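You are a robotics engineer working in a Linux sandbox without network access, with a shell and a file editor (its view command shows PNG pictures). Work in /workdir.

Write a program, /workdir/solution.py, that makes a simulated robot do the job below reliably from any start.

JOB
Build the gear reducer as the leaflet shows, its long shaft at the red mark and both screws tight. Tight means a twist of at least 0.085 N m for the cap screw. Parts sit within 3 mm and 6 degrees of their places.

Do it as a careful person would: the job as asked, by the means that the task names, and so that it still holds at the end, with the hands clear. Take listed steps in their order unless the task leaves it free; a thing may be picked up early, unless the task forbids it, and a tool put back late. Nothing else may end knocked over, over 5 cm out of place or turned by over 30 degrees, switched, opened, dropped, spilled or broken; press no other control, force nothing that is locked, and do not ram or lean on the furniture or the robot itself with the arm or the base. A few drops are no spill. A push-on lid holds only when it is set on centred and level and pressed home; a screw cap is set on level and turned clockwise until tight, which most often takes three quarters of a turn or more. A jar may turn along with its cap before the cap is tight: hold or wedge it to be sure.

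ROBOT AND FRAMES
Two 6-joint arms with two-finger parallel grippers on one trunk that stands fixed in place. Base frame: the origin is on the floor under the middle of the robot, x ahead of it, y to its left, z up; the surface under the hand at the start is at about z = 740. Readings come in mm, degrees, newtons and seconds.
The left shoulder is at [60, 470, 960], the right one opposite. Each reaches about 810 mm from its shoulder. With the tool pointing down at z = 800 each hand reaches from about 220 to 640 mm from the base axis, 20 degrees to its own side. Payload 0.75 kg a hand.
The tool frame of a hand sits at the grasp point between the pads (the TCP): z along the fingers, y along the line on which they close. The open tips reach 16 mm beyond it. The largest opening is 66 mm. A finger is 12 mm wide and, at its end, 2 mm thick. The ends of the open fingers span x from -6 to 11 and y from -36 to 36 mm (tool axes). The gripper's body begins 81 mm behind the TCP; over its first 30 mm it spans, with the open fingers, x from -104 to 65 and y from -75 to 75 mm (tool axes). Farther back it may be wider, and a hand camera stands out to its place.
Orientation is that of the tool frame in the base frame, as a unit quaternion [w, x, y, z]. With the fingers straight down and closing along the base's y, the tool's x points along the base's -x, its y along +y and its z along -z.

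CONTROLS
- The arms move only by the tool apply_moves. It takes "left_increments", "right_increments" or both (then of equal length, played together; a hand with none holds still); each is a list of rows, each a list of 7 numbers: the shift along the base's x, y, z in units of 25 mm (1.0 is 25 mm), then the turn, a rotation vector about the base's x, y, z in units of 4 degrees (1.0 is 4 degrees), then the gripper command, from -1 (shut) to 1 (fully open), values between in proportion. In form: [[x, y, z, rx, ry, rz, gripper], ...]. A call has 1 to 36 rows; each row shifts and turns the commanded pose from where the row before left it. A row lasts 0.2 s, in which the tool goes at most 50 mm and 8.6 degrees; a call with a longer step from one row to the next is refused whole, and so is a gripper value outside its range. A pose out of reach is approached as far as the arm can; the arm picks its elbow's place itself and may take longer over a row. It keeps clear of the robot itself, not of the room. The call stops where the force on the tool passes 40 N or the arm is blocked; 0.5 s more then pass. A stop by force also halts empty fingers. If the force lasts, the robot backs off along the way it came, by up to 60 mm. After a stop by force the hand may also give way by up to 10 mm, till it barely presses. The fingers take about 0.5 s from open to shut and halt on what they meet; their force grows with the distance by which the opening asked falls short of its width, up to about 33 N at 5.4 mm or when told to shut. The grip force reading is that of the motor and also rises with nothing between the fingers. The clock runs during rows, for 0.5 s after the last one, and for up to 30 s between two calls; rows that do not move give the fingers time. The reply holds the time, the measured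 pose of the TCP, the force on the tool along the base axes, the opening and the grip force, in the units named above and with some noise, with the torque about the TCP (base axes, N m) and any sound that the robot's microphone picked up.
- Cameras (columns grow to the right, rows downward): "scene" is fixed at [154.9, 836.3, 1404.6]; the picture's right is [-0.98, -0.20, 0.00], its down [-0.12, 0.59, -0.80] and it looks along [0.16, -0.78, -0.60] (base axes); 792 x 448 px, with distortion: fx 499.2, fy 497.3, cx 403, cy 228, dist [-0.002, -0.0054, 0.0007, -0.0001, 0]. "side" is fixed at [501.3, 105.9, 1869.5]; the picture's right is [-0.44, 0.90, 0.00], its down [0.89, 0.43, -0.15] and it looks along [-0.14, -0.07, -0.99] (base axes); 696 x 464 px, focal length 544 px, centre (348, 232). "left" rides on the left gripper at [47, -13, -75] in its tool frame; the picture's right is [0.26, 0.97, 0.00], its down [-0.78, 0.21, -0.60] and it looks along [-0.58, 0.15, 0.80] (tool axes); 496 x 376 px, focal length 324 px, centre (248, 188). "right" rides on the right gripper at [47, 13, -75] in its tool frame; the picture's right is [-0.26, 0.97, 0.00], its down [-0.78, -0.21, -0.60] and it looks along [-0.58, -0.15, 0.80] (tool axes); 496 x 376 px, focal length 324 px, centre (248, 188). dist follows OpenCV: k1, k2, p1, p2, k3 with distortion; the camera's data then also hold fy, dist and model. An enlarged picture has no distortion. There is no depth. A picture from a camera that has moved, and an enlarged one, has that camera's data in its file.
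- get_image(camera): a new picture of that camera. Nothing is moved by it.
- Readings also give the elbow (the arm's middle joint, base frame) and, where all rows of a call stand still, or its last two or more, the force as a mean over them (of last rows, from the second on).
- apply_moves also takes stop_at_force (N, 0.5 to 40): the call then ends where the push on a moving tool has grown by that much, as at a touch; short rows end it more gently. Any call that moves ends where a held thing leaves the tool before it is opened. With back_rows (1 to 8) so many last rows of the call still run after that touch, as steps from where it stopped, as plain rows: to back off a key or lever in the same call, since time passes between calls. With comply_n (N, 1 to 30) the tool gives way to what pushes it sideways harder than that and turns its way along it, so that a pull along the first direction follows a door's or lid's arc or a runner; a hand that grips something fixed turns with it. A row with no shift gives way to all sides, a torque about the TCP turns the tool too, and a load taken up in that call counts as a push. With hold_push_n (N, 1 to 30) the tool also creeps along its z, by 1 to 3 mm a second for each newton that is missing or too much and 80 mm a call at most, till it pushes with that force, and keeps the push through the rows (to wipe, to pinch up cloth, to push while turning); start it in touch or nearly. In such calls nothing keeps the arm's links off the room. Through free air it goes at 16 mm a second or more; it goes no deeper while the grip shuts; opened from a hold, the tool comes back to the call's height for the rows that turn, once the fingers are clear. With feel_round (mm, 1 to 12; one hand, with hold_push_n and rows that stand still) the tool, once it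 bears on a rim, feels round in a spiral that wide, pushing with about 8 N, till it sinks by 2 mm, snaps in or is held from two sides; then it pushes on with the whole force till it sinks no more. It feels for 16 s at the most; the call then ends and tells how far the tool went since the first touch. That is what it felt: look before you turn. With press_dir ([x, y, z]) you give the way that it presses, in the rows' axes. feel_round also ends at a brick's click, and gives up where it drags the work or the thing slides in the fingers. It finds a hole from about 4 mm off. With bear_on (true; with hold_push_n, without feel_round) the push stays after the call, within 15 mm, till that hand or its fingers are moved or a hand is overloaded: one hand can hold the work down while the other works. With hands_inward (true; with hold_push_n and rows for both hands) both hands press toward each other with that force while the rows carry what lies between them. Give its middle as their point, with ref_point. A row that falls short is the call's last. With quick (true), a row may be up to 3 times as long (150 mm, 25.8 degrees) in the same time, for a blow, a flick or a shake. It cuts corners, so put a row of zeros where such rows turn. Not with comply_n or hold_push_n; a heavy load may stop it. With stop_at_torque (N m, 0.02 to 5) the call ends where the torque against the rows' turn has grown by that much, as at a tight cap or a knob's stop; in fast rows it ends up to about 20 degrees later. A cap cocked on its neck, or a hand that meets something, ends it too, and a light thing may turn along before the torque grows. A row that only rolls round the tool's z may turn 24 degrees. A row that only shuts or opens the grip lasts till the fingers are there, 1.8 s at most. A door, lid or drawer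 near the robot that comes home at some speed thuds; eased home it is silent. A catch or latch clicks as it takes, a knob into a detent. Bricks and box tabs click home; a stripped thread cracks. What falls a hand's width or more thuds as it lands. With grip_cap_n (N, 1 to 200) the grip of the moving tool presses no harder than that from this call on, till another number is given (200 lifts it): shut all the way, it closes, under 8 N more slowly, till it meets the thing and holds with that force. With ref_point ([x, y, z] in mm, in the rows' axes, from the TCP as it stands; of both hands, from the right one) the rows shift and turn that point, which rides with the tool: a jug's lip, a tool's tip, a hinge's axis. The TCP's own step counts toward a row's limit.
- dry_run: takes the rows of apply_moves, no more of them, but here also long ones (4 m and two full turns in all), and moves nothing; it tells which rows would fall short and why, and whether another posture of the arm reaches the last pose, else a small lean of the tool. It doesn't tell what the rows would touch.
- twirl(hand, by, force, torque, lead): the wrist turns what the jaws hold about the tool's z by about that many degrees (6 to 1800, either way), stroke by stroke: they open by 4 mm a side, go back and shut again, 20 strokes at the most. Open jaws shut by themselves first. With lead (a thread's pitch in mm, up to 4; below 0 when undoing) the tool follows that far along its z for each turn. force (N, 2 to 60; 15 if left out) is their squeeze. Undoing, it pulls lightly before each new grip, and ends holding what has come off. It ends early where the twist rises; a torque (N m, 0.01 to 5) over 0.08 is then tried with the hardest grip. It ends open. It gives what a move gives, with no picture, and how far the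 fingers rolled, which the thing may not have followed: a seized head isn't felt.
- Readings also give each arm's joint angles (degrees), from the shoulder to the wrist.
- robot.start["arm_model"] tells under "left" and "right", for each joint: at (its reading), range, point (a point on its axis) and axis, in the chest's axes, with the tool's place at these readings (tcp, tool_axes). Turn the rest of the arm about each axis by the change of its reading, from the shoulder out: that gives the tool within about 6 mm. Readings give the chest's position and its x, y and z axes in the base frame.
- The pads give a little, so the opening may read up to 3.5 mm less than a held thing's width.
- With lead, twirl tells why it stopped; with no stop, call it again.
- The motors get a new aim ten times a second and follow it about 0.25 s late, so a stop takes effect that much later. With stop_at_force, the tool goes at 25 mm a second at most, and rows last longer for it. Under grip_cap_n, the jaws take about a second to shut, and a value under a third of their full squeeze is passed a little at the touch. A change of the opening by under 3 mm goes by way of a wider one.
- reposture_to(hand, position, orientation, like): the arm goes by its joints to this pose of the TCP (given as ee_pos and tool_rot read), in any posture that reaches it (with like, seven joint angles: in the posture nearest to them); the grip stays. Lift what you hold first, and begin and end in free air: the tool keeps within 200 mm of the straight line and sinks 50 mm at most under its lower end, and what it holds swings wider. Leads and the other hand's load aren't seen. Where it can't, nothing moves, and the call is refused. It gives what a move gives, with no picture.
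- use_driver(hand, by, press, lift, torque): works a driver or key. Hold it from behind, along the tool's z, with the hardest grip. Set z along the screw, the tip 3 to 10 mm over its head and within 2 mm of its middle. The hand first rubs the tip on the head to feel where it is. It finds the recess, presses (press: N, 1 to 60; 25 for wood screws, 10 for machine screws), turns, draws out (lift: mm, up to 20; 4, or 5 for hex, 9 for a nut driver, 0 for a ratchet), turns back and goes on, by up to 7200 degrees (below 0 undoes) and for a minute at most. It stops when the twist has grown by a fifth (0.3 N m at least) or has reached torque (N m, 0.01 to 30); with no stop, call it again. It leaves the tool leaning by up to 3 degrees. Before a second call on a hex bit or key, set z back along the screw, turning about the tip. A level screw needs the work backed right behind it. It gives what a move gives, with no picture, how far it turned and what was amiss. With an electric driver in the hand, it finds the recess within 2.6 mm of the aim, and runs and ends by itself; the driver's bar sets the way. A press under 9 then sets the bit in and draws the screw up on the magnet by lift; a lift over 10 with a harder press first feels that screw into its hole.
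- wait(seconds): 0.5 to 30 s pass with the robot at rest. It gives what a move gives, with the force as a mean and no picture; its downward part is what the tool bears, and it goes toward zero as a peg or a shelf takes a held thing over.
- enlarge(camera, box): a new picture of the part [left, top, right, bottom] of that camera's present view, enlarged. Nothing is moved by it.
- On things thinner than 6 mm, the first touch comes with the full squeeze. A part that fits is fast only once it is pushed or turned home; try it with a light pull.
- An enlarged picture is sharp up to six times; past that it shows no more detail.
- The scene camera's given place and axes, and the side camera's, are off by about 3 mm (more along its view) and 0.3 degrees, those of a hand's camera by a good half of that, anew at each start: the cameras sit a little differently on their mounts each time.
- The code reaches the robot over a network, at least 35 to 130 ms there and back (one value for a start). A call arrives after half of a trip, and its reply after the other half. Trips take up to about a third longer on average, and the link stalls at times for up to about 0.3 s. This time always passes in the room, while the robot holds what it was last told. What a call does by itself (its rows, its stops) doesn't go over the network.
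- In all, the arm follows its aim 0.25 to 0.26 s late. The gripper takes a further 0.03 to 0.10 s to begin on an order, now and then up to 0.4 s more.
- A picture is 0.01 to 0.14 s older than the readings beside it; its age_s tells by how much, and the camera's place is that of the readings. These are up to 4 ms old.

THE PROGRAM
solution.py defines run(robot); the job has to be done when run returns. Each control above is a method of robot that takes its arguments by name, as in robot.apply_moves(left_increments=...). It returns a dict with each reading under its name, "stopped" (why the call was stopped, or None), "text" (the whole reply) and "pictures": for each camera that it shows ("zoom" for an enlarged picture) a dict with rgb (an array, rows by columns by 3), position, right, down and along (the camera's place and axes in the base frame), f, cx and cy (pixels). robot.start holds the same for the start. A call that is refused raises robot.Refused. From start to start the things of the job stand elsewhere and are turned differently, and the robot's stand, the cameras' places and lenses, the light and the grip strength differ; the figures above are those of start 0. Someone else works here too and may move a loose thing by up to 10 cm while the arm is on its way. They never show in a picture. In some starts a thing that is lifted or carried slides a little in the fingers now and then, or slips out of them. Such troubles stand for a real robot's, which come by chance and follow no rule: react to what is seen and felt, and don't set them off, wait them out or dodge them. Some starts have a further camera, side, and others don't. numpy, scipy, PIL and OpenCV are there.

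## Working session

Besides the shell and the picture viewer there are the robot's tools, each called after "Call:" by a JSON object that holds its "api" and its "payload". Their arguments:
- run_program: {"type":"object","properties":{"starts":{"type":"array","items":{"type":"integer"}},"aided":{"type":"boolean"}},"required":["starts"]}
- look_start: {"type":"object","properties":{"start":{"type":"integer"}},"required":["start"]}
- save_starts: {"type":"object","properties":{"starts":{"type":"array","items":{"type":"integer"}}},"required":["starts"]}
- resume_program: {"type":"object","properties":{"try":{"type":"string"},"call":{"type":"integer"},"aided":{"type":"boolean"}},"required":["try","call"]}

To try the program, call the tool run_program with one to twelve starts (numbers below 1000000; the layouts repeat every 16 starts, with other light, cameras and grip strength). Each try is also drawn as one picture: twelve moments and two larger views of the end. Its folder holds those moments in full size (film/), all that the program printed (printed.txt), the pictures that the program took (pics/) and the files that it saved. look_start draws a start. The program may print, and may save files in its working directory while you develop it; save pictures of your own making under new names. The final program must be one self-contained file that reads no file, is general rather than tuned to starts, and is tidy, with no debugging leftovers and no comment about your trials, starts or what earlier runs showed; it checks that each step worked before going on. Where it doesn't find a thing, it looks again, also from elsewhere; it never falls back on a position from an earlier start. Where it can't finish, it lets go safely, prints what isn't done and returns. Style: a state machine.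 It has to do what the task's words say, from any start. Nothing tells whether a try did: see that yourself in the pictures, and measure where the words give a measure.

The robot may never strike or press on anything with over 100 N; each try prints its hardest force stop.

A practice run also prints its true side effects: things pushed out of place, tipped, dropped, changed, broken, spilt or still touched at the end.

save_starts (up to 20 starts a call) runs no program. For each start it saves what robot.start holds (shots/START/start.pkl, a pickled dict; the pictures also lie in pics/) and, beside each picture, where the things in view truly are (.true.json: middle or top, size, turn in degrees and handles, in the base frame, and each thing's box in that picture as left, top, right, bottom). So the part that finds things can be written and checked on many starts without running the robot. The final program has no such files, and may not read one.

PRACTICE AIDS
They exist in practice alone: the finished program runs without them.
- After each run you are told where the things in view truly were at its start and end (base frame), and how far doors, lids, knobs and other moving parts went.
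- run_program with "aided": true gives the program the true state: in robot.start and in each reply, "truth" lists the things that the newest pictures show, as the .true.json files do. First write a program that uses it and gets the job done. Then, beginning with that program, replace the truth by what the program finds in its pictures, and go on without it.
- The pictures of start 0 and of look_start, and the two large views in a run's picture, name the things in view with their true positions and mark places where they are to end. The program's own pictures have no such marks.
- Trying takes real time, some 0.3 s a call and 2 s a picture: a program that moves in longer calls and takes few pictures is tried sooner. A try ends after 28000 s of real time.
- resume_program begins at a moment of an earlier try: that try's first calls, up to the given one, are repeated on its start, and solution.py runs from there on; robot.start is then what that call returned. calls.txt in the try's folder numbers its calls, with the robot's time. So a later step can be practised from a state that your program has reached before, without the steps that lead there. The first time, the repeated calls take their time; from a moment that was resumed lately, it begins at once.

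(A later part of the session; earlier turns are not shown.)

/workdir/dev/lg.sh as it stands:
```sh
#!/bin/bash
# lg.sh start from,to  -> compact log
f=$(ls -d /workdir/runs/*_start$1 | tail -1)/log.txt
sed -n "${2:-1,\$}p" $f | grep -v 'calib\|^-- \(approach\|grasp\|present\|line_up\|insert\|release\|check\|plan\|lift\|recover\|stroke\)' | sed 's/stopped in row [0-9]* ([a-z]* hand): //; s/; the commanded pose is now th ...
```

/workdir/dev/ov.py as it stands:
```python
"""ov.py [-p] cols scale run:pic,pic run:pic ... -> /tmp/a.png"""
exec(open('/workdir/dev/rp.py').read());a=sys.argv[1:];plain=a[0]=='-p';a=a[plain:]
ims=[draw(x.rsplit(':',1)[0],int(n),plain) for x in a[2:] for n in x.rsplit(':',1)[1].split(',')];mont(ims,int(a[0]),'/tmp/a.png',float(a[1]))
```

```bash
cd /workdir; python3 dev/ov.py 3 0.9 026:228:559,621 026:239:572,636 026:225:451,607; grep -h -A4 "^-- present . large gear" runs/02[56]*/log.txt | grep "  base" | cut -c1-80 | head -60
```

```text
  base 0.77 206 [0.1 0. -0.3 -0.7 -0.4 -0.6] [p377]
  base 0.79 223 [0.2 0.2 0.4 2.3 -0.1 1.3] [p488]
  base 0.73 69 [-0.4 0.2 0.6 -0.3 -0.7 0.1] [p441]
  base 0.68 106 [-0.1 0.3 0.1 -0.5 -2.6 0.7] [p563]
  base 0.89 116 [-0.1 0.2 0.6 0.7 1.1 -0.7] [p541]
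  base 0.89 118 [0. 0.4 -0.7 0.8 -1.6 0.1] [p569]
  base 0.8 225 [0.2 -0. 1.3 0.1 2.7 1.5] [p633]
  base 0.55 118 [0.5 -0.1 0.9 1. 0.9 -0.2] [p433]
  base 0.77 43 [-0. -0.3 -1. -0.4 1.1 -1.2] [p533]
  base 0.77 67 [0.1 0. -0. -0.6 -0.1 2.2] [p470]
  base 0.65 70 [0.1 -0.1 -1.6 1.2 1.8 2.4] [p561]
  base 0.61 152 [-0.1 -0.1 -0.4 0.8 0.5 -0.3] [p609]
  base 0.62 78 [-0.1 0. -0.3 -0.5 2.1 0.7] [p667]
  base 0.81 316 [0.1 0.1 -0.1 0.1 -0.7 1.5] [p512]
  base 0.9 147 [0.1 0. -0.1 -0.5 0.8 1.3] [p618]
  base 0.64 128 [-0.1 0. -0.8 -0.4 -0.8 1.2] [p531]
  base 0.83 80 [-0.2 0.1 -0.3 -0.5 0.1 -2.2] [p635]
  base 0.6 78 [0.2 0. 0.8 0.8 -4.3 0.2] [p572]
  base 0.71 114 [0.1 -0.1 -1.4 2.4 -4.1 0.7] [p668]
  base 0.81 242 [-0.1 -0.1 0.4 0.1 -1.1 -0.4] [p272]
  base 0.67 116 [-0.1 -0. -0.5 3.4 0.1 -0.7] [p451]
  base 0.63 45 [-0.5 0.3 -2. 0.3 0.1 -0.3] [p607]
  base 0.59 306 [0. 0.2 0.4 -2.3 0.8 1.2] [p610]
  base 0.22 11 [0.1 -0. -0.7 -4.8 -4.5 0.1] [p673]
  base 0.64 326 [0.1 0. 0.2 1. 0.5 -0.1] [p676]
  base 0.79 83 [-0.1 0.3 -0.8 0.7 -1.9 1.7] [p507]
  base 0.76 78 [-0.1 0.3 1.9 -1.7 2.1 -3.1] [p520]
  base 0.68 162 [-0.1 -0. -0.9 -0.7 0.3 0.9] [p580]
  base 0.64 77 [0.2 -0.5 0.4 -4.2 -3.5 3.4] [p559]
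  base 0.76 73 [0.1 0.3 0.6 2.8 6.2 -3.1] [p624]
  base 0.83 15 [0.1 -0. -0.1 -0.1 -0.9 0.1] [p717]
  base 0.74 224 [0.2 -0.1 0.2 -0.8 -0.4 0.5] [p720]
  base 0.7 126 [0. 0.1 0.4 2.3 -0.6 -0.2] [p475]
  base 0.61 73 [0.1 0.4 1.3 3.2 -2.4 2.8] [p565]
  base 0.78 90 [-0.2 0.2 -0.1 0.6 -0.1 0.1] [p671]
  base 0.87 144 [-0.2 0.1 -0.3 -0.4 -1.4 0.4] [p741]
  base 0.76 126 [-0. 0.2 0.1 -0.3 0.5 0.2] [p539]
  base 0.79 119 [0.2 -0.2 0.2 -1. -1.5 1.3] [p603]
  base 0.82 103 [-0.2 -0.1 0.2 -0.7 1.7 -0.4] [p1007]
  base 0.8 107 [0. 0.2 0.6 0.7 0.9 -1.2] [p448]
  base 0.76 93 [0.2 -0. 1.2 2. -1.2 -1.1] [p535]
  base 0.71 157 [-0.3 -0.2 0.5 4.6 -3.9 -0.1] [p561]
  base 0.71 45 [-0.2 -0. 1. 0.6 -0.3 0.1] [p618]
  base 0.65 81 [0.4 -0.3 2.9 0.9 -7.4 2.5] [p572]
  base 0.62 77 [0.4 -0.1 -0.9 0.6 2.3 0.2] [p636]
  base 0.75 127 [0.2 -0.3 0.9 1.8 -1.3 -0.1] [p735]Traceback (most recent call last):
  File "/workdir/dev/ov.py", line 3, in <module>
    ims=[draw(x.rsplit(':',1)[0],int(n),plain) for x in a[2:] for n in x.rsplit(':',1)[1].split(',')];mont(ims,int(a[0]),'/tmp/a.png',float(a[1]))
         ~~~~^^^^^^^^^^^^^^^^^^^^^^^^^^^^^^^^^
  File "<string>", line 29, in draw
  File "<string>", line 16, in state
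KeyError: 621
```

View /tmp/a.png

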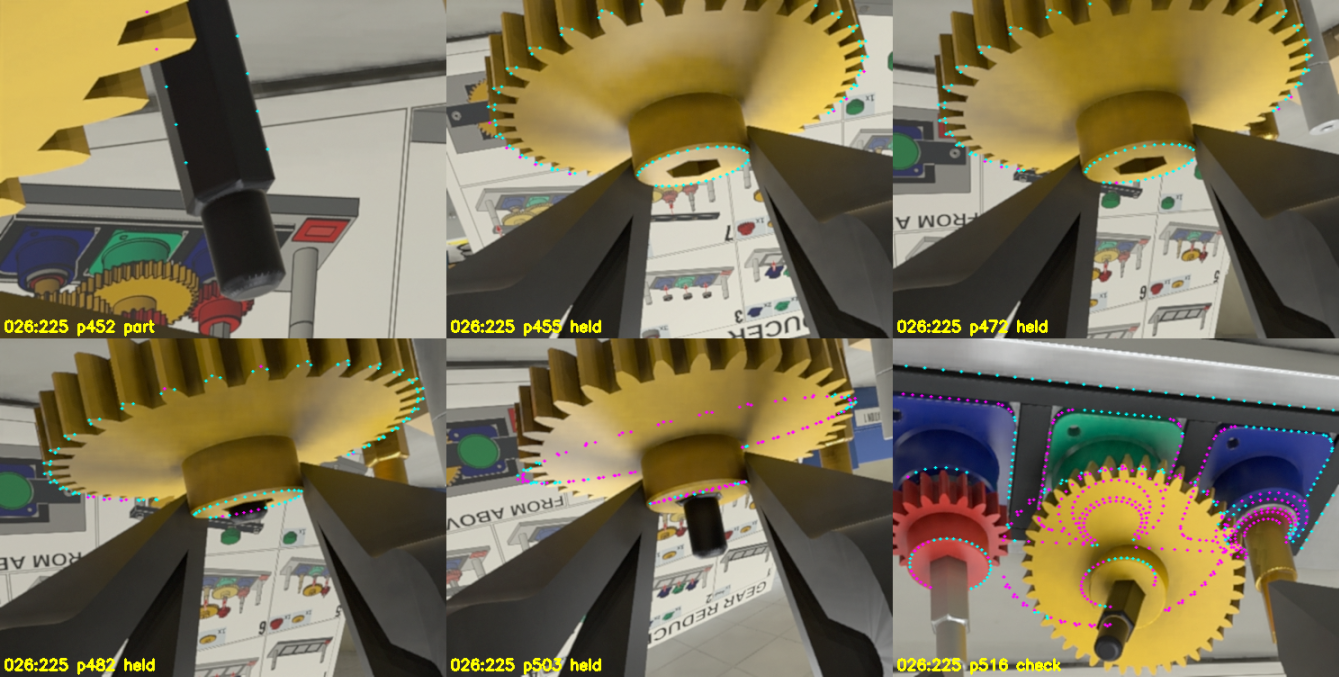

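```bash
cd /workdir; python3 dev/ov.py 3 0.8 026:228:559,624 026:239:572,636 026:225:451,607 && echo ok
```

```text
ok
```

View /tmp/a.png

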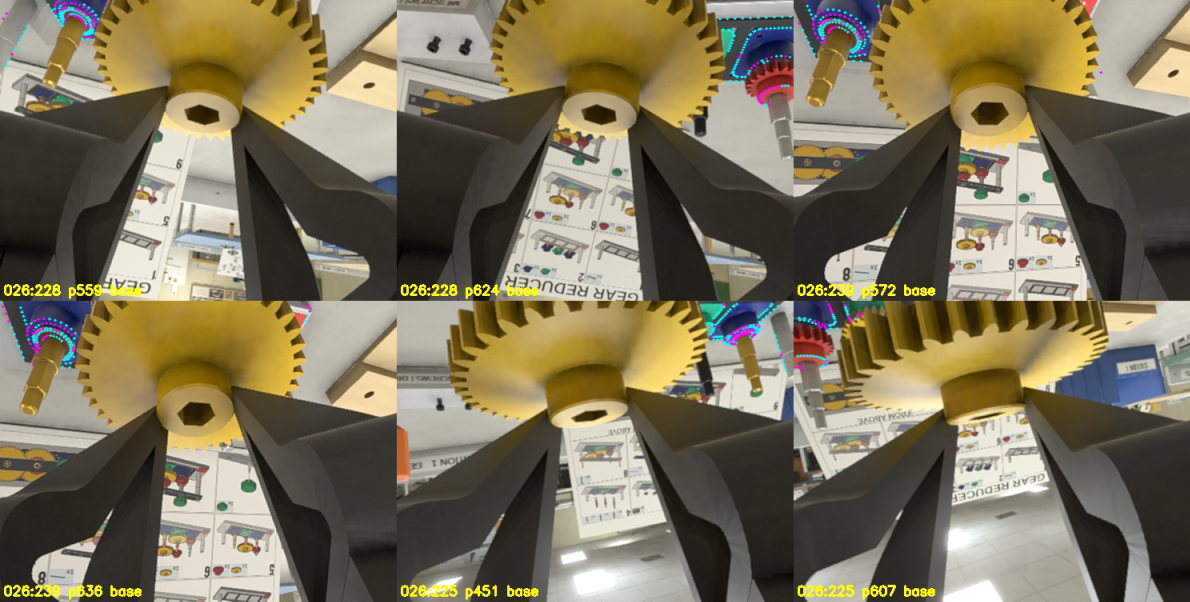

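```bash
cd /workdir; python3 dev/ins.py "wheel" 026 025; python3 dev/ins.py "small gear" 026 | cut -c1-250;  grep -h -A4 "^-- present . hand wheel" runs/026*/log.txt | grep "  base\|part" | cut -c1-100 | head -24
```

```text
227 p25 |12.0: d13.2 s10.7 M10.4 s10.5 M8.8 d15.3 s10.6 M9.2 (sw8) d12.0 s11.3 d15.2 s11.1 d11.2 s11.1 (sw8) d13.7 s11.7 d14.1 (sw9) Jam('the hand wheel hangs 14 mm abo
227 p25 |12.0: d11.2 s11.1 s10.8 M8.6 d13.5 s10.7 M9.8 (sw6) d12.6 s11.9 d14.8 s10.2 M8.4 D8.2 (sw8) D8.0 (sw8) D7.8 (sw8) D7.2 (sw4) (sw4) 
228 p5 |12.0: d15.0 s14.9 s15.4 d15.1 s15.1 (sw5) d11.4 s11.5 d13.1 s12.3 d11.7 s7.7 D7.0 D6.3 D4.9 D4.5 
229 p10 |12.0: d16.1 s16.1 s16.2 d15.6 s13.8 (sw19) Jam('the hand wheel has swivelled i
229 p10 |12.0: d11.1 s10.6 M8.7 s6.9 D4.0 D3.5 D2.0 
231 p0 |12.0: d12.7 s9.0 M7.1 D4.3 D3.8 (sw5) D0.8 
233 p0 |12.0: d13.3 s12.1 s10.9 M7.3 D4.9 D4.2 (sw6) D1.6 
234 p0 |12.0: d13.0 s10.7 M8.1 D5.8 D5.4 (sw8) D1.7 
238 p15 |12.0: d15.8 s9.5 M7.6 D4.6 D4.3 (sw6) D2.1 
239 p35 |12.0: d11.4 s9.8 M4.5 D1.0 
192 p-10 |12.0: d14.3 s14.4 s12.6 d7.0 D2.6 D1.3 (sw5) 
193 p35 |12.0: d11.3 s12.1 s9.2 M9.1 d9.8 M7.4 D2.3 (sw3) 
195 p25 |12.0: d14.4 s14.0 s12.6 d11.3 s8.5 D6.8 D5.0 D4.4 (sw10) D-0.2 
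196 p5 |12.0: d13.6 s12.9 s12.6 d12.1 s12.6 (sw17) Jam('the hand wheel has swivelled i
196 p5 |12.0: d13.9 s11.0 M7.6 D4.6 D3.6 (sw7) D2.1 
197 p10 |12.0: d14.6 s14.0 s10.6 M9.4 d9.4 M9.2 s9.6 M9.4 (sw21) Jam('the hand wheel has swivelled i
197 p10 |12.0: d13.4 s12.9 s9.1 M6.7 D4.5 D4.2 D1.3 (sw5) 
199 p0 |12.0: d12.4 s11.7 s9.8 M7.4 D4.9 D3.9 (sw4) D0.0 
203 p0 |12.0: d13.3 s10.8 M5.4 D2.5 D1.3 (sw3) 
206 p15 |12.0: d15.4 s15.5 s15.3 d15.1 s15.3 d15.0 s15.4 d15.0 s15.3 d11.6 s8.4 D1.5 
207 p25 |12.0: d13.8 s13.9 s13.5 d13.1 s10.4 M8.8 d15.3 s14.7 d13.1 s8.0 D3.0 D2.8 D1.3 
210 p10 |12.0: d14.9 s14.7 s7.8 D1.1 (sw3) 
225 p35 |79.0: d71.2 |62.0: d59.0 M56.7 |45.5: d41.8 D33.9 D26.1 D17.2 D10.2 D3.0 D-0.2 
227 p25 |79.0: d75.7 M74.1 |62.0: d60.0 M54.7 |45.5: d43.1 M41.9 D35.9 D30.1 D23.9 D17.2 D9.2 D3.4 D0.2 
227 p25 |40.0: d33.5 |23.5: d19.0 D12.2 D6.0 D1.5 
228 p15 |79.0: d74.2 |62.0: d57.2 |45.5: d41.9 D34.1 D24.7 D15.3 D6.5 D0.7 
228 p25 |40.0: d36.1 |23.5: d19.5 D12.0 D1.1 
229 p10 |79.0: d72.1 |62.0: d57.9 |45.5: d43.0 M36.3 D28.5 D19.2 D9.5 D1.7 
229 p20 |40.0: d32.7 |23.5: d19.6 D10.1 D3.0 D0.3 
231 p0 |79.0: d72.0 |62.0: d60.3 M55.3 |45.5: d41.7 D32.2 D23.8 D15.3 D8.0 D2.0 
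231 p0 |40.0: d31.5 |23.5: d19.0 D10.4 D2.1 
233 p0 |79.0: d74.0 |62.0: d57.0 |45.5: d41.0 D32.5 D23.8 D15.4 D6.5 D-0.9 
233 p0 |40.0: d35.5 |23.5: d24.0 s24.0 s20.8 M16.6 D9.4 D2.0 
234 p0 |79.0: d75.3 |62.0: d58.0 |45.5: d41.1 D33.2 D25.7 D18.0 D10.1 D1.9 
234 p0 |40.0: d34.8 |23.5: d18.3 D9.7 D1.0 
238 p15 |79.0: d71.9 |62.0: d54.6 |45.5: d39.6 D31.7 D21.9 D11.8 D2.6 D-0.5 
238 p30 |40.0: d33.1 |23.5: d22.5 M14.7 D9.7 D0.1 
239 p35 |79.0: d76.6 M72.5 |62.0: d59.6 M53.0 |45.5: d41.3 D34.1 D27.5 D20.8 D13.7 D6.3 D2.4 
239 p20 |40.0: d31.6 |23.5: d18.6 D9.6 D-0.1 
  base 0.82 178 [-0.3 0.2 -0.5 -1.1 0.3 0.1] [p996]
   part long shaft 0.92 12 [-60.5 2.6 122.2] 136.03 was [-60.9 0.9] 119.36 [p997]
  base 0.68 161 [-0.2 0.1 -0.3 -0.4 0.1 0.3] [p1041]
   part long shaft 0.0 0 [-60.9 0.9 122. ] 89.36 was [-60.9 0.9] 119.36 [p1042]
  base 0.77 122 [0.2 0.1 -2.9 -0.7 7.3 1.3] [p1318]
   part long shaft 0.73 36 [-60.2 2.3 122.3] 92.98 was [-61.5 -0.5] 93.05 [p1319]
  base 0.64 217 [0.1 -0.1 -0.5 0.4 2.7 0.2] [p1077]
   part long shaft 0.73 37 [-58.9 1.8 122.4] 146.92 was [-59.9 0.8] 160.88 [p1078]
  base 0.63 110 [0.2 0. 0.5 -1. -1. 0.7] [p1099]
   part long shaft 1.0 13 [-59. 2.2 121.9] 156.6 was [-58.9 1.8] 146.92 [p1100]
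  base 0.79 90 [-0.1 -0.2 1.1 1.5 -2.6 1.9] [p1137]
   part long shaft 0.94 47 [-59.3 -0.3 122.8] -56.4 was [-59.4 -1.6] -57.99 [p1138]
  base 0.83 132 [0. 0.3 1.8 0.4 -3.7 -0.2] [p1345]
   part long shaft 0.68 36 [-60.3 0.1 122.9] -29.07 was [-59.6 0.7] -27.37 [p1346]
  base 0.93 108 [0.1 0.2 -0.3 -2.1 1.1 -0.9] [p856]
   part long shaft 0.82 41 [-60.3 0.9 122.9] 162.76 was [-60.9 1.1] 161.89 [p857]
  base 0.82 136 [-0.3 -0.1 0.8 -0.5 -3. -0.3] [p1003]
   part long shaft 0.0 0 [-59.1 0.2 122. ] -139.99 was [-59.1 0.2] -109.99 [p1004]
  base 0.68 23 [-0. 0. -0.4 -3.7 1.6 0.8] [p1118]
  base 0.77 136 [-0. 0.3 -0.1 -1.5 1.6 1.1] [p1121]
   part long shaft 0.56 29 [-60.4 -0.2 123.3] 37.73 was [-59.6 -1.3] 41.64 [p1122]
```

```bash
cd /workdir; python3 dev/ins.py "screw" 026 | cut -c1-300; python3 dev/ins.py "bearing" 026 | cut -c1-200 | awk 'NF>5'
```

```text
224 p0 |29.5: d22.3 |19.5: d14.4 (sw5) D1.8 
224 p10 |29.5: d29.6 (sw5) d28.7 (sw5) d29.2 d29.1 d29.4 (sw4) d28.9 (sw10) Jam('the screw has swivelled in the
224 p10 |29.5: d24.7 |19.5: d12.0 D5.7 D1.9 
226 p5 |29.5: d32.7 d22.7 |19.5: d22.3 d11.6 (sw3) D3.4 (sw5) 
226 p10 |29.5: d24.5 (sw4) |19.5: d21.1 (sw11) Jam('the screw has swivelled in the
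226 p10 |29.5: d24.7 (sw4) |19.5: d14.1 (sw4) D3.5 
227 p15 |29.5: d25.3 (sw5) |19.5: d12.5 D2.5 (sw3) 
227 p10 |29.5: d31.2 d31.4 d31.6 d24.1 (sw3) |19.5: d11.9 D3.2 (sw3) 
228 p5 |29.5: d24.4 (sw3) |19.5: d14.0 D8.0 D7.1 (sw3) (sw3) 
228 p35  Setback('the right hand met somethi
228 p35 |29.5: d27.1 M20.9 (sw5) |19.5: d11.1 (sw5) D10.5 (sw11) Jam('the screw has swivelled in the
228 p35 |29.5: d28.1 M28.2 d28.4 M28.3 d28.3 M28.3 d28.5 d28.4 M28.4 d28.1 M28.2 d28.1 M28.1 d19.2 |19.5: d13.0 D3.6 D-0.9 
229 p5 |29.5: d24.4 (sw3) |19.5: d13.7 D4.4 D4.3 (sw8) (sw8) 
229 p20 |29.5: d24.2 (sw4) |19.5: d20.7 (sw6) d20.4 (sw4) d19.6 d19.7 (sw3) d20.4 (sw3) d19.4 d20.3 (sw6) d19.5 (sw6) d20.4 (sw5) d19.6 d20.2 d20.4 (sw3) Jam('the screw hangs 20 mm above it
229 p20 |29.5: d27.3 M22.9 |19.5: d20.8 d20.5 d20.6 (sw4) d19.9 d19.9 (sw4) d13.1 (sw10) D4.4 D3.9 (sw5) (sw4) 
230 p30 |29.5: d32.2 d32.0 (sw4) d27.6 M21.6 (sw3) |19.5: d11.6 D1.5 
230 p-20 |29.5: d26.9 M26.6 d26.7 M26.8 d26.9 M26.8 d26.7 M26.6 d26.8 M26.7 d26.5 M26.4 d26.7 M26.5 d26.6 M26.6 d26.4 M26.3 d26.4 M26.4 d26.6 M26.3 d27.3 M26.0 |19.5: d25.6 d25.3 (sw3) d24.4 (sw13) d23.2 (sw7) d21.0 (sw3) d21.8 (sw7) d14.9 (sw11) D8.8 D1.8 (sw20) 
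231 p0 |29.5: d24.5 (sw5) |19.5: d11.6 (sw3) D1.7 
231 p20 |29.5: d31.8 d26.1 M22.4 (sw3) |19.5: d11.5 D2.4 (sw4) 
233 p5 |29.5: d25.6 (sw4) |19.5: d15.0 D6.6 D2.9 (sw3) 
233 p20 |29.5: d27.0 M20.9 (sw7) |19.5: d13.2 D5.9 D1.7 (sw3) 
234 p0 |29.5: d25.8 (sw5) |19.5: d19.6 (sw5) d21.3 (sw3) d14.8 (sw6) D6.6 D3.4 (sw3) 
234 p25 |29.5: d33.2 d19.3 |19.5: d11.1 D2.0 
238 p10 |29.5: d23.2 (sw4) |19.5: d12.0 D4.0 D3.6 (sw5) 
238 p-35 |29.5: d25.3 (sw5) |19.5: d15.8 D9.2 D-1.4 
239 p20 |29.5: d34.4 d22.6 |19.5: d21.1 (sw3) d13.7 D2.1 (sw3) 
239 p20 |29.5: d26.0 (sw5) |19.5: d12.8 (sw4) D1.5 
225 p20 |8.85: d8.4 d9.3 d6.5 
226 p0 |8.85: d8.0 d4.4 (sw5) 
228 p35 |8.85: d8.6 d9.2 d9.5 d8.0 d8.3 d8.0 d9.4 d8.3 d9.6 d9.3 d8.0 d8.9 Jam('the bearing hangs 9 mm above i
228 p35 |8.85: d9.1 d9.0 d9.0 d9.1 d9.2 d8.8 d8.9 d9.0 d8.8 d9.0 d9.1 d7.0 
229 p10 |8.85: d8.6 d8.7 d8.7 d5.2 
229 p20 |5.75: d5.6 d6.3 d5.9 d6.1 d6.5 d6.3 d6.7 d2.7 
231 p10 |8.85: d7.6 d4.2 (sw6) 
231 p10 |8.85: d7.7 d8.4 (sw5) d3.9 
234 p0 |8.85: d8.6 d8.8 (sw3) d8.3 d8.0 d9.1 (sw6) d9.4 d5.0 
234 p-15 |8.85: d8.4 d7.8 d8.9 d8.7 d4.7 
238 p15 |8.85: d9.1 d8.6 d7.7 d8.6 d8.8 d8.5 d8.4 d6.8 (sw4) 
238 p15 |8.85: d8.1 d7.6 (sw5) d3.6 
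238 p25 |5.75: d5.3 d5.4 d2.1 
238 p15 |8.85: d10.3 d10.1 (sw7) d5.5 (sw3) 
239 p25 |8.85: d9.4 d9.0 (sw4) d8.3 d9.4 d4.5 
239 p35 |5.75: d5.4 d5.7 d1.9 
239 p15 |8.85: d9.0 d9.2 d8.3 d9.0 d8.7 d4.4 
```

```bash
cd /workdir; s=233; f=$(ls -d runs/026*_start$s | tail -1); n=$(grep -n "===== leg large gear" $f/log.txt | sed -n 2p | cut -d: -f1); dev/lg.sh $s $((n+6)),$((n+110)) 190 | grep -v '^identify.* 0\.[0-4][0-9]* 0\.[0-9]* \[' | head -70
```

```text
held 0.92 89 [0 0.3 -0.1 -0.5 0.6 -0.3] 26.7 p602
base 0.79 119 [0.2 -0.2 0.2 -1 -1.5 1.3] p603
part stepped shaft 0.75 71 [60.4 1.6 104.9] -139.11 was [59.9 0 ] -143.5 p604
part small gear 0.68 30 [1.5 -0.8 87.1] -33.42 was [1.3 -0.8] -34.09 p605
held 0.91 87 [0.1 -0.1 0 0 0 0 ] 26.7 p607
base 0.62 25 [0.1 -0.6 -1.1 0.3 1.4 -4.4] p608
dip 0 40 [0 0] [0.1 0 -0.1 0.6 0.7 42.4] [0 -0.1 0 -0.6 -0.3 35.1] [0.6 1.2 0.3]
dip 0 23.5 [0 0] [0.1 -0.1 0.1 -0.7 -0.2 26.4] [0.2 -0.1 0.2 -0.1 0.6 20.3] [0.6 0.9 0.8]
more [0 -0.1 0.3 -0.3 -0.3 15.8] [1.3 1 0.6]
dip 0 10.5 [0.8 1.3] [0 -0.1 1.7 0 0 15.8] [0.3 -0.2 -0.2 1.6 2.2 8.4] [-0.5 -1 1.6]
more [0.4 -0.6 0.3 2.4 3.1 7.3] [0.8 2.1 6.8]
down [0.3 -0.8 0.6 2.6 3.5 5.5] [3.3 5.2 9.2]
down [0.4 -0.8 0.6 2.8 3.6 5.4] [1.8 4 10.4]
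held 0.91 87 [0.9 -2.3 -0.8 0.1 -0.2 0.6] 27.1 p621
down [0.7 -0.9 0.3 1.8 3.7 7.9] [4.2 5.8 4.2]
held 0.89 85 [0.2 -0.3 -0.1 0 0 0.1] 27.1 p623
down [0.6 -1.1 0.6 2.5 4 7.1] [-1.4 -0.6 10.2]
held 0.88 84 [0.3 -0.7 -0.3 0 -0.1 0.2] 27.2 p625
held 0.88 84 [0 0 0 0 0 0] 27.2 p626
inserted [0 -0.8 0.3 2.3 3.8 7.3]
seated 0.85 33 | 0.43 56 [-0.8 -0.8 -3 -1 -2.2 0.5] | 0.44 58 [-0.9 -1.6 -2.9 -0.9 -2.1 0.6] p630 [([492, -86, 821], 130, 7)]
seated 0.7 86 | 0.59 87 [1.9 0.6 2 -4 -0.8 -0.6] | 0.57 85 [2.7 0.9 2 -4.8 -0.3 -1.8] p632 [([492, -86, 821], 130, 7)]
seated 0.74 42 | 0.4 57 [-0.8 -0.6 3.2 -0.1 -1.4 0 ] | 0.54 79 [-0.3 1 -0.5 -5.8 -2.2 -2.9] p634 [([492, -86, 821], 130, 7)]
part stepped shaft 0.23 23 [61.1 2.5 105.2] 143 was [60.4 1.6] 159.8 p635
part small gear 0.91 88 [2.6 1.6 85.3] -34.18 was [1.3 -0.7] -33.42 p636
!!!! Setback("the large gear doesn't sit in its place")
===== leg large gear right 2.61 pitch 5 190 [489.9 -84.4 802.4] False
inspect large gear 0.46 50 [0.4 -0.7 -0.1 1.6 -1.7 1.6] -139.82 p639 [([492, -86, 821], 130, 7)]
inspect large gear 0.44 63 [2.4 -2.2 2.8 -1 2.9 -0.1] -136.89 p641 [([492, -86, 821], 130, 7)]
!!!! Lost("the large gear isn't where it was")
-- take_stock r large gear t 967.7 call 641
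stock ['large gear']
!!!! Setback('not found: large gear')
-- take_stock r large gear t 1062 call 697
identify large gear 0.73 0.43 0.57 0.36 [490.5 -83.4 804.7] -4.96 7 p705
stock ['large gear']
!!!! Setback('not found: large gear')
-- take_stock r large gear t 1155.8 call 756
identify large gear 0.73 0.46 0.6 0.41 [489.1 -84.6 805.1] -4.98 8.61 p764
stock ['large gear']
!!!! Setback('not found: large gear')
-- take_stock r large gear t 1249.4 call 815
stock ['large gear']
!!!! Setback('not found: large gear')
-- take_stock r large gear t 1342 call 873
identify large gear 0.8 0.49 0.82 0.47 [487.9 -86.1 809.1] -5.17 6.94 p881
stock ['large gear']
!!!! Setback('not found: large gear')
-- take_stock r large gear t 1435.3 call 932
stock ['large gear']
!!!! Setback('not found: large gear')
-- take_stock r large gear t 1527.5 call 989
identify large gear 0.74 0.46 0.88 0.53 [487.8 -85.9 809.1] 3.83 6.96 p997
stock []
===== leg large gear right 3.21 pitch 10 20 [487.8 -85.9 809.1] False
inspect large gear 0.88 99 [0.1 0.1 0 0.3 1.6 -0.2] 39.83 p999 [([492, -86, 821], 130, 7)]
grasp [0.2 -0.3 -0.1 -0.5 -0.9 -0.4] 27.0
held 0.94 85 [0.4 -1 -0.2 0.8 0 0 ] 26.9 p1006
base 0.82 103 [-0.2 -0.1 0.2 -0.7 1.7 -0.4] p1007
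part stepped shaft 0.73 69 [60.9 -1.4 104.8] 154.28 was [60.4 1.6] 159.8 p1008
part small gear 0 0 [1.3 0.8 87 ] -41.38 was [1.3 0.8] -34.18 p1009
held 0.97 87 [0 -0.1 0 0 0 -0.1] 26.9 p1011
base 0 0 [0 0 0 0 0 -0.9] p1012
dip 0 40 [0 0] [0.1 -0.3 -0.3 0.7 0.2 44 ] [0.4 -0.2 0.3 -0.5 -0.2 35.5] [1 0.7 0.1]
dip 0 23.5 [0 0] [0 0.2 0.2 -0.2 -0.2 25.6] [0.4 -0.6 0.1 1.7 1.8 21.7] [3.8 2.3 8.9]
more [0.2 -0.3 0.1 -0.7 -0.6 15.8] [1.2 1.7 0.7]
```

```bash
cd /workdir; for x in 026:231 025:192 025:203; do s=${x#*:}; f=$(ls -d runs/${x%:*}*_start$s | tail -1); grep -n -A8 "dip 9 10.5" $f/log.txt | grep -v "^.*-- " | cut -c1-230 | sed 's/-0\. /0 /g'; done
```

```text
587:   dip 9 10.5 [0. 1.5] [-0.1 0.1 0. -0.1 1.2 13.5] [0.5 0.1 -0.2 1. 1.6 10.3] [-5.1 -4.4 6.3]
588-  held 0.94 101 [0.2 0 0. 0. 0 0. ] 27.3 [p792]
589-  inserted [0.4 0 -0.1 1. 1.6 10.4]
592-  seated 0.84 27 | 0.86 107 [-0.1 -0.4 -0.3 -0.6 0.4 -0.7] | 0.86 107 [-0.1 -0.4 -0.3 -0.6 0.4 -0.7] [p796] [([508.0, -71.0, 816.0], 138.0, 0)]
594-===== leg bridge bar right 1.04 pitch 5.0 180.0 [326.9 -134.3 751.1] False
327:   dip 9 10.5 [-0.1 -1.5] [0.2 -0.2 -0.2 0 -0.7 12.6] [0.8 0 -0.2 0.7 0 7.5] [0.4 -0.5 9.3]
328-     more [0.7 -0.2 -0.2 1. 0 7.6] [-5.8 -10.5 5.9]
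329-  held 0.91 63 [0.7 -0.3 0.1 0 0 0. ] 26.7 [p442]
330-  inserted [1.4 -0.4 0 1. 0.2 7.6]
333-  seated 0.84 52 | 0.83 79 [1.6 0.1 0.2 1. 1.2 -0.6] | 0.82 78 [1.6 0.1 0.2 1. 1.2 -0.6] [p446] [([398.0, 49.0, 794.0], 99.0, 0)]
335-===== leg small gear right 2.89 pitch 15.0 290.0 [425.1 -255. 739.7] False
410:   dip 9 10.5 [0 -1.5] [0. -0.3 0.3 0.8 -2. 14.8] [0.4 -0.3 0.2 1.1 -1.9 9.8] [-1.6 -2.6 5.6]
411-  held 0.43 33 [0.1 -0.8 2.2 0.4 0.1 0.7] 26.5 [p572]
412-  inserted [0.4 -0.3 0.2 1.1 -1.9 9.8]
415-  seated 0.98 46 | 0.82 84 [0.3 -1.1 5.5 1.3 0.5 -0.1] | 0.81 83 [0.3 -1.2 5.5 1.3 0.5 -0.1] [p576] [([416.0, -135.0, 794.0], 150.0, 0)]
417-===== leg small gear right 1.19 pitch 0.0 90.0 [409.4 -435.8 739.2] False
```

```bash
cd /workdir; cp -r src dev/src_ctx14; sed -n 1,75p src/40_shapes.py; grep -n "^class \|^[A-Z_, ]* = " src/40_shapes.py | cut -c1-170 | tail -28; sed -n '/^def fit/,$p' src/30_edges.py
```

```text
# ---------------------------------------------------------------- the shapes of the things
# Each shape stands on its origin with z up.

def lying(angle, height):
    return pose(rot(1, angle), (0, 0, height))


class Shape:
    name = ""
    period = 0.0     # the turn after which it looks the same; 0 if it is round
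    grain = 1.2      # about half the distance between its edges
    height = 0.0
    radius = 0.0     # of its footprint
    solids = ()
    width = 0.0      # between the fingers
    pinch = 0.0      # the height at which it is gripped
    grips = 10       # the steps, in degrees, in which the hand may be turned round it
    fits = 10        # and those in which it may be turned in its place
    mouths = ()      # where other things go into it or over it
    leeway = 0.3     # how far its top may lie off its place once it is seated
    on_shaft = False  # whether it goes over a shaft, which it might pull out when it is lifted again
    bore = None      # a model that tells its turn, where its own edges leave that open
    paint = None     # the colour by which it is first noticed,
    patch = (0, 0)   # the least and the most area of that colour,
    spots = ()       # where the middle of such an area may lie,
    span = 8.0       # and how far off that middle may seem to be
    stands = np.eye(4)  # its usual pose on the table,
    lies = None         # and that of a rod that has fallen over

    def bodies(self):
        return [(np.eye(4), solid) for solid in self.solids]

    def lasting_edges(self, eye):
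        """The edges that stay where they are once it is seated, even as shafts turn and lean."""
        return self.edges(eye)

    def turns(self, T):
        """The turns about the vertical at which to try it, resting like T, when nothing is known of its turn."""
        period, radius = (self.period, self.radius) if tilt_of(T) < 45 else (360, max(self.radius, self.height / 2))
        count = int(period / np.degrees(1.8 * self.grain / radius)) + 1
        return (np.arange(count) - count // 2) * period / count


class Base(Shape):
    """The red mark lies at -x."""
    name, period, grain, height, radius = "base", 360.0, 2.5, 92.0, 144.0
    paint, patch, spots, span = "red", (300, 1300), [(-116, -32, 15)], 12.0
    plate, seats, posts = 14.5, (-60.0, 0.0, 60.0), (-118.0, 118.0)
    solids = [block(-135, 135, -50, 50, 0, 14.5)] + [cylinder(8, 15, 92, x) for x in posts]
    mouths = [(x, 0, 18) for x in seats] + [(x, 0, 92) for x in posts]

    def edges(self, eye, empty=seats):
        pockets = [contour(eye, rectangle(x - 24.7, x + 24.7, -29.75, 29.75), 15, 18, LIGHTER, 6, True) for x in empty]
        tops = [circle(r, 92, change, 12, x) for x in self.posts for r, change in ((2.7, LIGHTER), (7.85, DARKER))]
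        return np.vstack(pockets + tops + [contour(eye, rectangle(-95.4, 95.4, -36.85, 36.85), 15, 18, LIGHTER, 6),
                                           contour(eye, rectangle(-131.1, -101.1, -46, -18), 15.2, 15.2, OFF_RED, 5)])


class Housing(Shape):
    period, radius, pinch, fits, patch, spots = 180.0, 35.0, 12.5, 180, (1200, 4800), [(0, 0, 8)]
    corners = rectangle(-26.7, 26.7, -21.7, 21.7)  # of the flange, which are rounded

    def __init__(self, paint, change, height, boss):
        self.name, self.paint, self.change, self.height, self.boss = paint + " housing", paint, change, height, boss
        self.width, self.mouths = 2 * boss, [(0, 0, height)]
        self.solids = [prism(rounded(29, 24, 7.7), 0, 4.4), cylinder(boss, 4.4, height)]

    def edges(self, eye, foot=0.0):
        return np.vstack([contour(eye, rounded(29, 24, 7.7), foot, 4.4, self.change, 3.5),
                          circle(14.58, self.height, ANY), circle(self.boss - 0.82, self.height, ANY)])

    def lasting_edges(self, eye):
        return self.edges(eye, 3.5)
10:class Shape:
46:class Base(Shape):
61:class Housing(Shape):
78:class Bearing(Shape):
88:class Shaft(Shape):
119:class Bore(Shape):
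127:class Gear(Shape):
147:class Bar(Shape):
164:class Screw(Shape):
176:class Wheel(Shape):
185:class Rack(Shape):
197:class ToolBlock(Shape):
209:class Sticks(Shape):
215:class Assembly(Base):
250:class Thing:
258:BASE, BEARING, BAR, SCREW, WHEEL = Base(), Bearing(), Bar(), Screw(), Wheel()
259:RACK, TOOL_BLOCK, STICKS = Rack(), ToolBlock(), Sticks()
260:BLUE_HOUSING, GREEN_HOUSING = Housing("blue", OFF_BLUE, 22.75, 18.6), Housing("green", OFF_GREEN, 19.65, 20.5)
261:LONG_SHAFT, SHORT_SHAFT = Shaft("long", 19.0, 98.0, ANY), Shaft("short", 19.0, 81.0, LIGHTER)
262:STEPPED_SHAFT = Shaft("stepped", 41.0, 81.0, OFF_YELLOW)
263:SMALL_GEAR, LARGE_GEAR = Gear("small", 20, "red", (700, 2800)), Gear("large", 40, "yellow", (3000, 8500))
264:COMES_WITH = {  # what is found along with a shape, and where
272:PINCH = np.array([3.0, 0.0, 14.0])  # where the fingers, which lean inward, meet a thing
273:FINGER = np.array([  # z, x from, x to, and inner and outer face counted from the tip's inner face
276:PALM = np.array([(-18, 23, -75, 75, -104, -72), (43, 67, -25, 25, -93, -69), (-104, -35, -23, 23, -125, -81),
278:FINGER_SOLIDS = [Solid([[x, side * y, z] for z, *row in FINGER for x in row[:2] for y in row[2:]]) for side in (-1, 1)]
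281:class Fingers(Shape):
def fit(view, model, guesses, spread, span=0.0, others=(), pivot=0.0):
    """The best match of the model near the guess, or near any of several."""
    others = list(others)
    starts = [slide(view, model, guess, span, others) + (guess,) for guess in np.reshape(guesses, (-1, 4, 4))]
    starts.sort(key=lambda start: -start[0])
    return max((refine(view, model, T, guess, spread, others, pivot) for _, T, guess in starts[:3]),
               key=lambda match: match.quality * np.sqrt(match.count))
```

```bash
cd /workdir; sed -n 127,184p src/40_shapes.py; sed -n 215,257p src/40_shapes.py; sed -n '/^def slide/,/^def fit/p' src/30_edges.py; cat dev/sub.py
```

```text
class Gear(Shape):
    grain, height, disc, hub, width, pinch, fits, bore = 0.9, 22.0, 10.0, 14.0, 28.0, 16.5, 60, Bore()
    on_shaft, leeway = True, 1.5

    def __init__(self, name, teeth, paint, patch):
        self.name, self.period, self.radius = name + " gear", 360 / teeth, teeth + 2.0
        self.paint, self.patch, self.spots, self.span = paint, patch, [(0, 0, 10)], teeth / 3
        tooth = [(-2.5, -2.0), (0, -1.4), (2, -0.55), (2, 0.55), (0, 1.4), (-2.5, 2.0)]
        self.outline = np.array([(teeth + out) * unit(k * self.period + np.degrees(side / teeth))
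                                 for k in range(teeth) for out, side in tooth])
        self.solids = [cylinder(teeth + 2.3, 0, self.disc), cylinder(self.hub, self.disc, self.height)]

    def edges(self, eye):
        teeth = contour(eye, self.outline, self.disc, self.disc, ANY, 99)
        return np.vstack([teeth[np.isin(np.arange(len(teeth)) % 6, (1, 2, 3))], self.lasting_edges(eye)])

    def lasting_edges(self, eye):
        return circle(self.hub - 0.6, self.height, ANY, 40)


class Bar(Shape):
    name, period, grain, height, radius, width, pinch = "bridge bar", 180.0, 2.0, 10.0, 131.0, 28.0, 3.5
    paint, patch, spots, span = "yellow", (50, 300), [(x, 0, 10) for x in Base.seats], 7.0
    grips, fits, on_shaft, leeway = 180, 180, True, 2.5
    stands, mouths = shift(z=11), [(x, 0, 10) for x in Base.posts]
    solids = [block(-130, 130, -14, 14, 0, 10)]

    def edges(self, eye):
        outline = rectangle(-130, 130, -14, 14)
        return np.vstack([contour(eye, outline, 0, 10, ANY, 4), near_side(eye, contour(eye, outline, 10, 10, ANY, 6))]
                         + [circle(7, 10, OFF_YELLOW, 16, x) for x in Base.seats]
                         + [circle(3.3, 10, ANY, 16, x) for x in Base.posts])

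    def lasting_edges(self, eye):
        return np.zeros((0, 12))


class Screw(Shape):
    name, grain, radius, shank, height, width, pinch = "screw", 0.8, 5.0, 36.0, 42.0, 9.7, 39.0
    paint, patch, spots = "odd", (100, 650), [(0, 0, 24)]
    lies, thickness = lying(86.8, 2.8), 6.5
    solids = [cylinder(2.9, 0.5, shank), cylinder(4.8, shank, height)]

    def edges(self, eye):
        return np.vstack([cylinder_outline(eye, 4.83, self.shank + 0.2, self.height - 0.5, LIGHTER, 24),
                          flanks(eye, 4.83, self.shank, self.height - 0.5, LIGHTER, 3), circle(3.3, self.height, LIGHTER, 16),
                          cylinder_outline(eye, 2.8, 2.0, self.shank, LIGHTER, 12), flanks(eye, 2.8, 2, self.shank, LIGHTER, 10)])


class Wheel(Shape):
    name, height, radius, width, pinch, on_shaft = "hand wheel", 22.0, 21.0, 42.0, 14.5, True
    paint, patch, spots = "green", (800, 2800), [(0, 0, 17)]
    solids = [cylinder(9, 0, 10), cylinder(21, 10, 22)]

    def edges(self, eye):
        return np.vstack([cylinder_outline(eye, 20.9, 10.2, 20.3, OFF_GREEN, 48), circle(18.8, 22, ANY, 24)])


class Assembly(Base):
    """The base with the things that sit on it; their poses count from the base."""
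    grain = 1.5

    def __init__(self):
        self.things = []

    def bodies(self):
        return super().bodies() + [body for thing in self.things for body in thing.bodies()]

    def edges(self, eye):
        seated = [moved(thing.pose, thing.shape.lasting_edges(carry(inv(thing.pose), [eye])[0])) for thing in self.things]
        empty = [x for x in self.seats if all(abs(thing.pose[0, 3] - x) > 15 for thing in self.things)]
        return np.vstack([super().edges(eye, empty)] + seated + [flanks(eye, 8, 30, 88, ANY, 8, x) for x in self.posts])

    def mouth(self, along, level):
        """The mouth at that place that is nearest to the level, and the thing that it belongs to (None for the base)."""
        mouths = [(np.array(point, float), None) for point in self.mouths]
        mouths += [(carry(thing.pose, [point])[0], thing) for thing in self.things for point in thing.shape.mouths]
        return min(mouths, key=lambda mouth: abs(mouth[0][2] - level) + 1000 * (abs(mouth[0][0] - along) > 15))

    def seat(self, thing, T, level):
        """Enters a seated thing's measured pose, as far as its leeway allows; gives the shift that is left over."""
        top, places = carry(T, [[0, 0, thing.shape.height]])[0, :2], np.array(self.seats + self.posts)
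        off = top - [places[np.abs(places - top[0]).argmin()], 0]
        excess = off * max(0, 1 - thing.shape.leeway / (norm(off) + 1e-9))
        thing.pose = upright([*(top - excess), level], 90 if isinstance(thing.shape, Housing) else yaw_of(T))
        return excess

    def partner(self, step):
        """The gear with which that of the step has to mesh, or None."""
        return next((thing for thing in self.things if step.shape is LARGE_GEAR and thing.shape is SMALL_GEAR
                     and abs(thing.pose[2, 3] - step.place[2, 3]) < 9), None)


class Thing:
    def __init__(self, shape, T):
        self.shape, self.pose = shape, T

    def bodies(self):
        return [(self.pose @ T, solid) for T, solid in self.shape.bodies()]


def slide(view, model, T, span, others):
    """Slides the model over the table, by up to span, to where its edges meet most contrast; gives score and pose."""
    edges = visible_edges(view, model, T, others)
    if len(edges) < 10:
        return 0.0, T
    edges = edges[np.linspace(0, len(edges) - 1, min(len(edges), 100)).astype(int)]
    local = inv(view.T) @ T
    points, (_, normal) = carry(local, edges[:, :3]), view.normals(local, edges)
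    scale = view.focal / points[:, 2].mean()
    step = max(min(span / 8, model.grain), 1.2 / scale, span / 25)
    line = np.arange(-np.ceil(span / step), np.ceil(span / step) + 1) * step
    shifts = np.column_stack(grid(line, line, [0.0]))
    pixels = view.project(points + (shifts @ view.T[:3, :3])[:, None])
    across = normal * max(1.5, 0.7 * step * scale)
    found = contrast(view.colours(pixels + across) - view.colours(pixels - across), edges[:, 9:])
    scores = np.sqrt(np.clip(found, 0, 60)).mean(1) - 0.3 * (norm(shifts, axis=1) / max(span, step)) ** 2
    return scores.max() * min(1, len(edges) / 40) ** 0.5, pose(p=shifts[scores.argmax()]) @ T


def refine(view, model, T, guess, spread, others, pivot):
    """Draws the model's edges onto those of the picture; spread says how far it may lie from the guess."""
    centre = shift(z=pivot)
    prior = np.diag(1 / np.where([1, 1, model.period, 1, 1, 1], spread, 0.01) ** 2)
    for stage, reach in enumerate((1.6, 1.6, 1.0, 0.6, 0.4, 0.4)):
        if stage in (0, 2):
            edges = visible_edges(view, model, T, others)
        if len(edges) < 10:
            return Match(T)
        scale = view.focal / carry(inv(view.T) @ T, edges[:, :3])[:, 2].mean()
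        reach = max(reach * model.grain * scale, 5 * reach)
        noise = np.hypot(0.45, 0.1 * scale)
        found, normal, strength = view.search(inv(view.T) @ T, edges, reach, max(2, 0.8 * scale))
        for _ in range(4):
            local = inv(view.T) @ T
            points = carry(local, edges[:, :3])
            miss = ((found - view.project(points)) * normal).sum(1)
            pull = np.c_[normal, -(normal * points[:, :2]).sum(1) / points[:, 2]] * view.focal / points[:, 2:] @ local[:3, :3]
            slopes = np.c_[np.radians(np.cross(edges[:, :3] - centre[:3, 3], pull)), pull]
            weight = np.clip(strength / 12, 0, 1) / (1 + (miss / max(noise, reach / 3)) ** 2) / noise ** 2
            information = (slopes.T * weight) @ slopes * min(1, 40 / len(edges))
            step = np.linalg.solve(information + prior, (slopes.T * weight) @ miss * min(1, 40 / len(edges))
                                   - prior @ to_twist(inv(guess @ centre) @ T @ centre))
            T = T @ centre @ from_twist(step) @ inv(centre)
    good = (np.abs(miss) < 2 * noise) & (strength > 5)
    return Match(T, good.mean(), good.sum(), good.sum() / len(own_edges(model, carry(inv(T), [view.T[:3, 3]])[0])), information)


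def fit(view, model, guesses, spread, span=0.0, others=(), pivot=0.0):
def sub(p,*pairs):
    s=open(p).read()
    for a,b in pairs:
        assert s.count(a)==1,(p,a,s.count(a));s=s.replace(a,b)
    open(p,'w').write(s)
def part(p,a,b):
    s=open(p).read();i=s.index(a);return s[i:s.index(b,i)]
```

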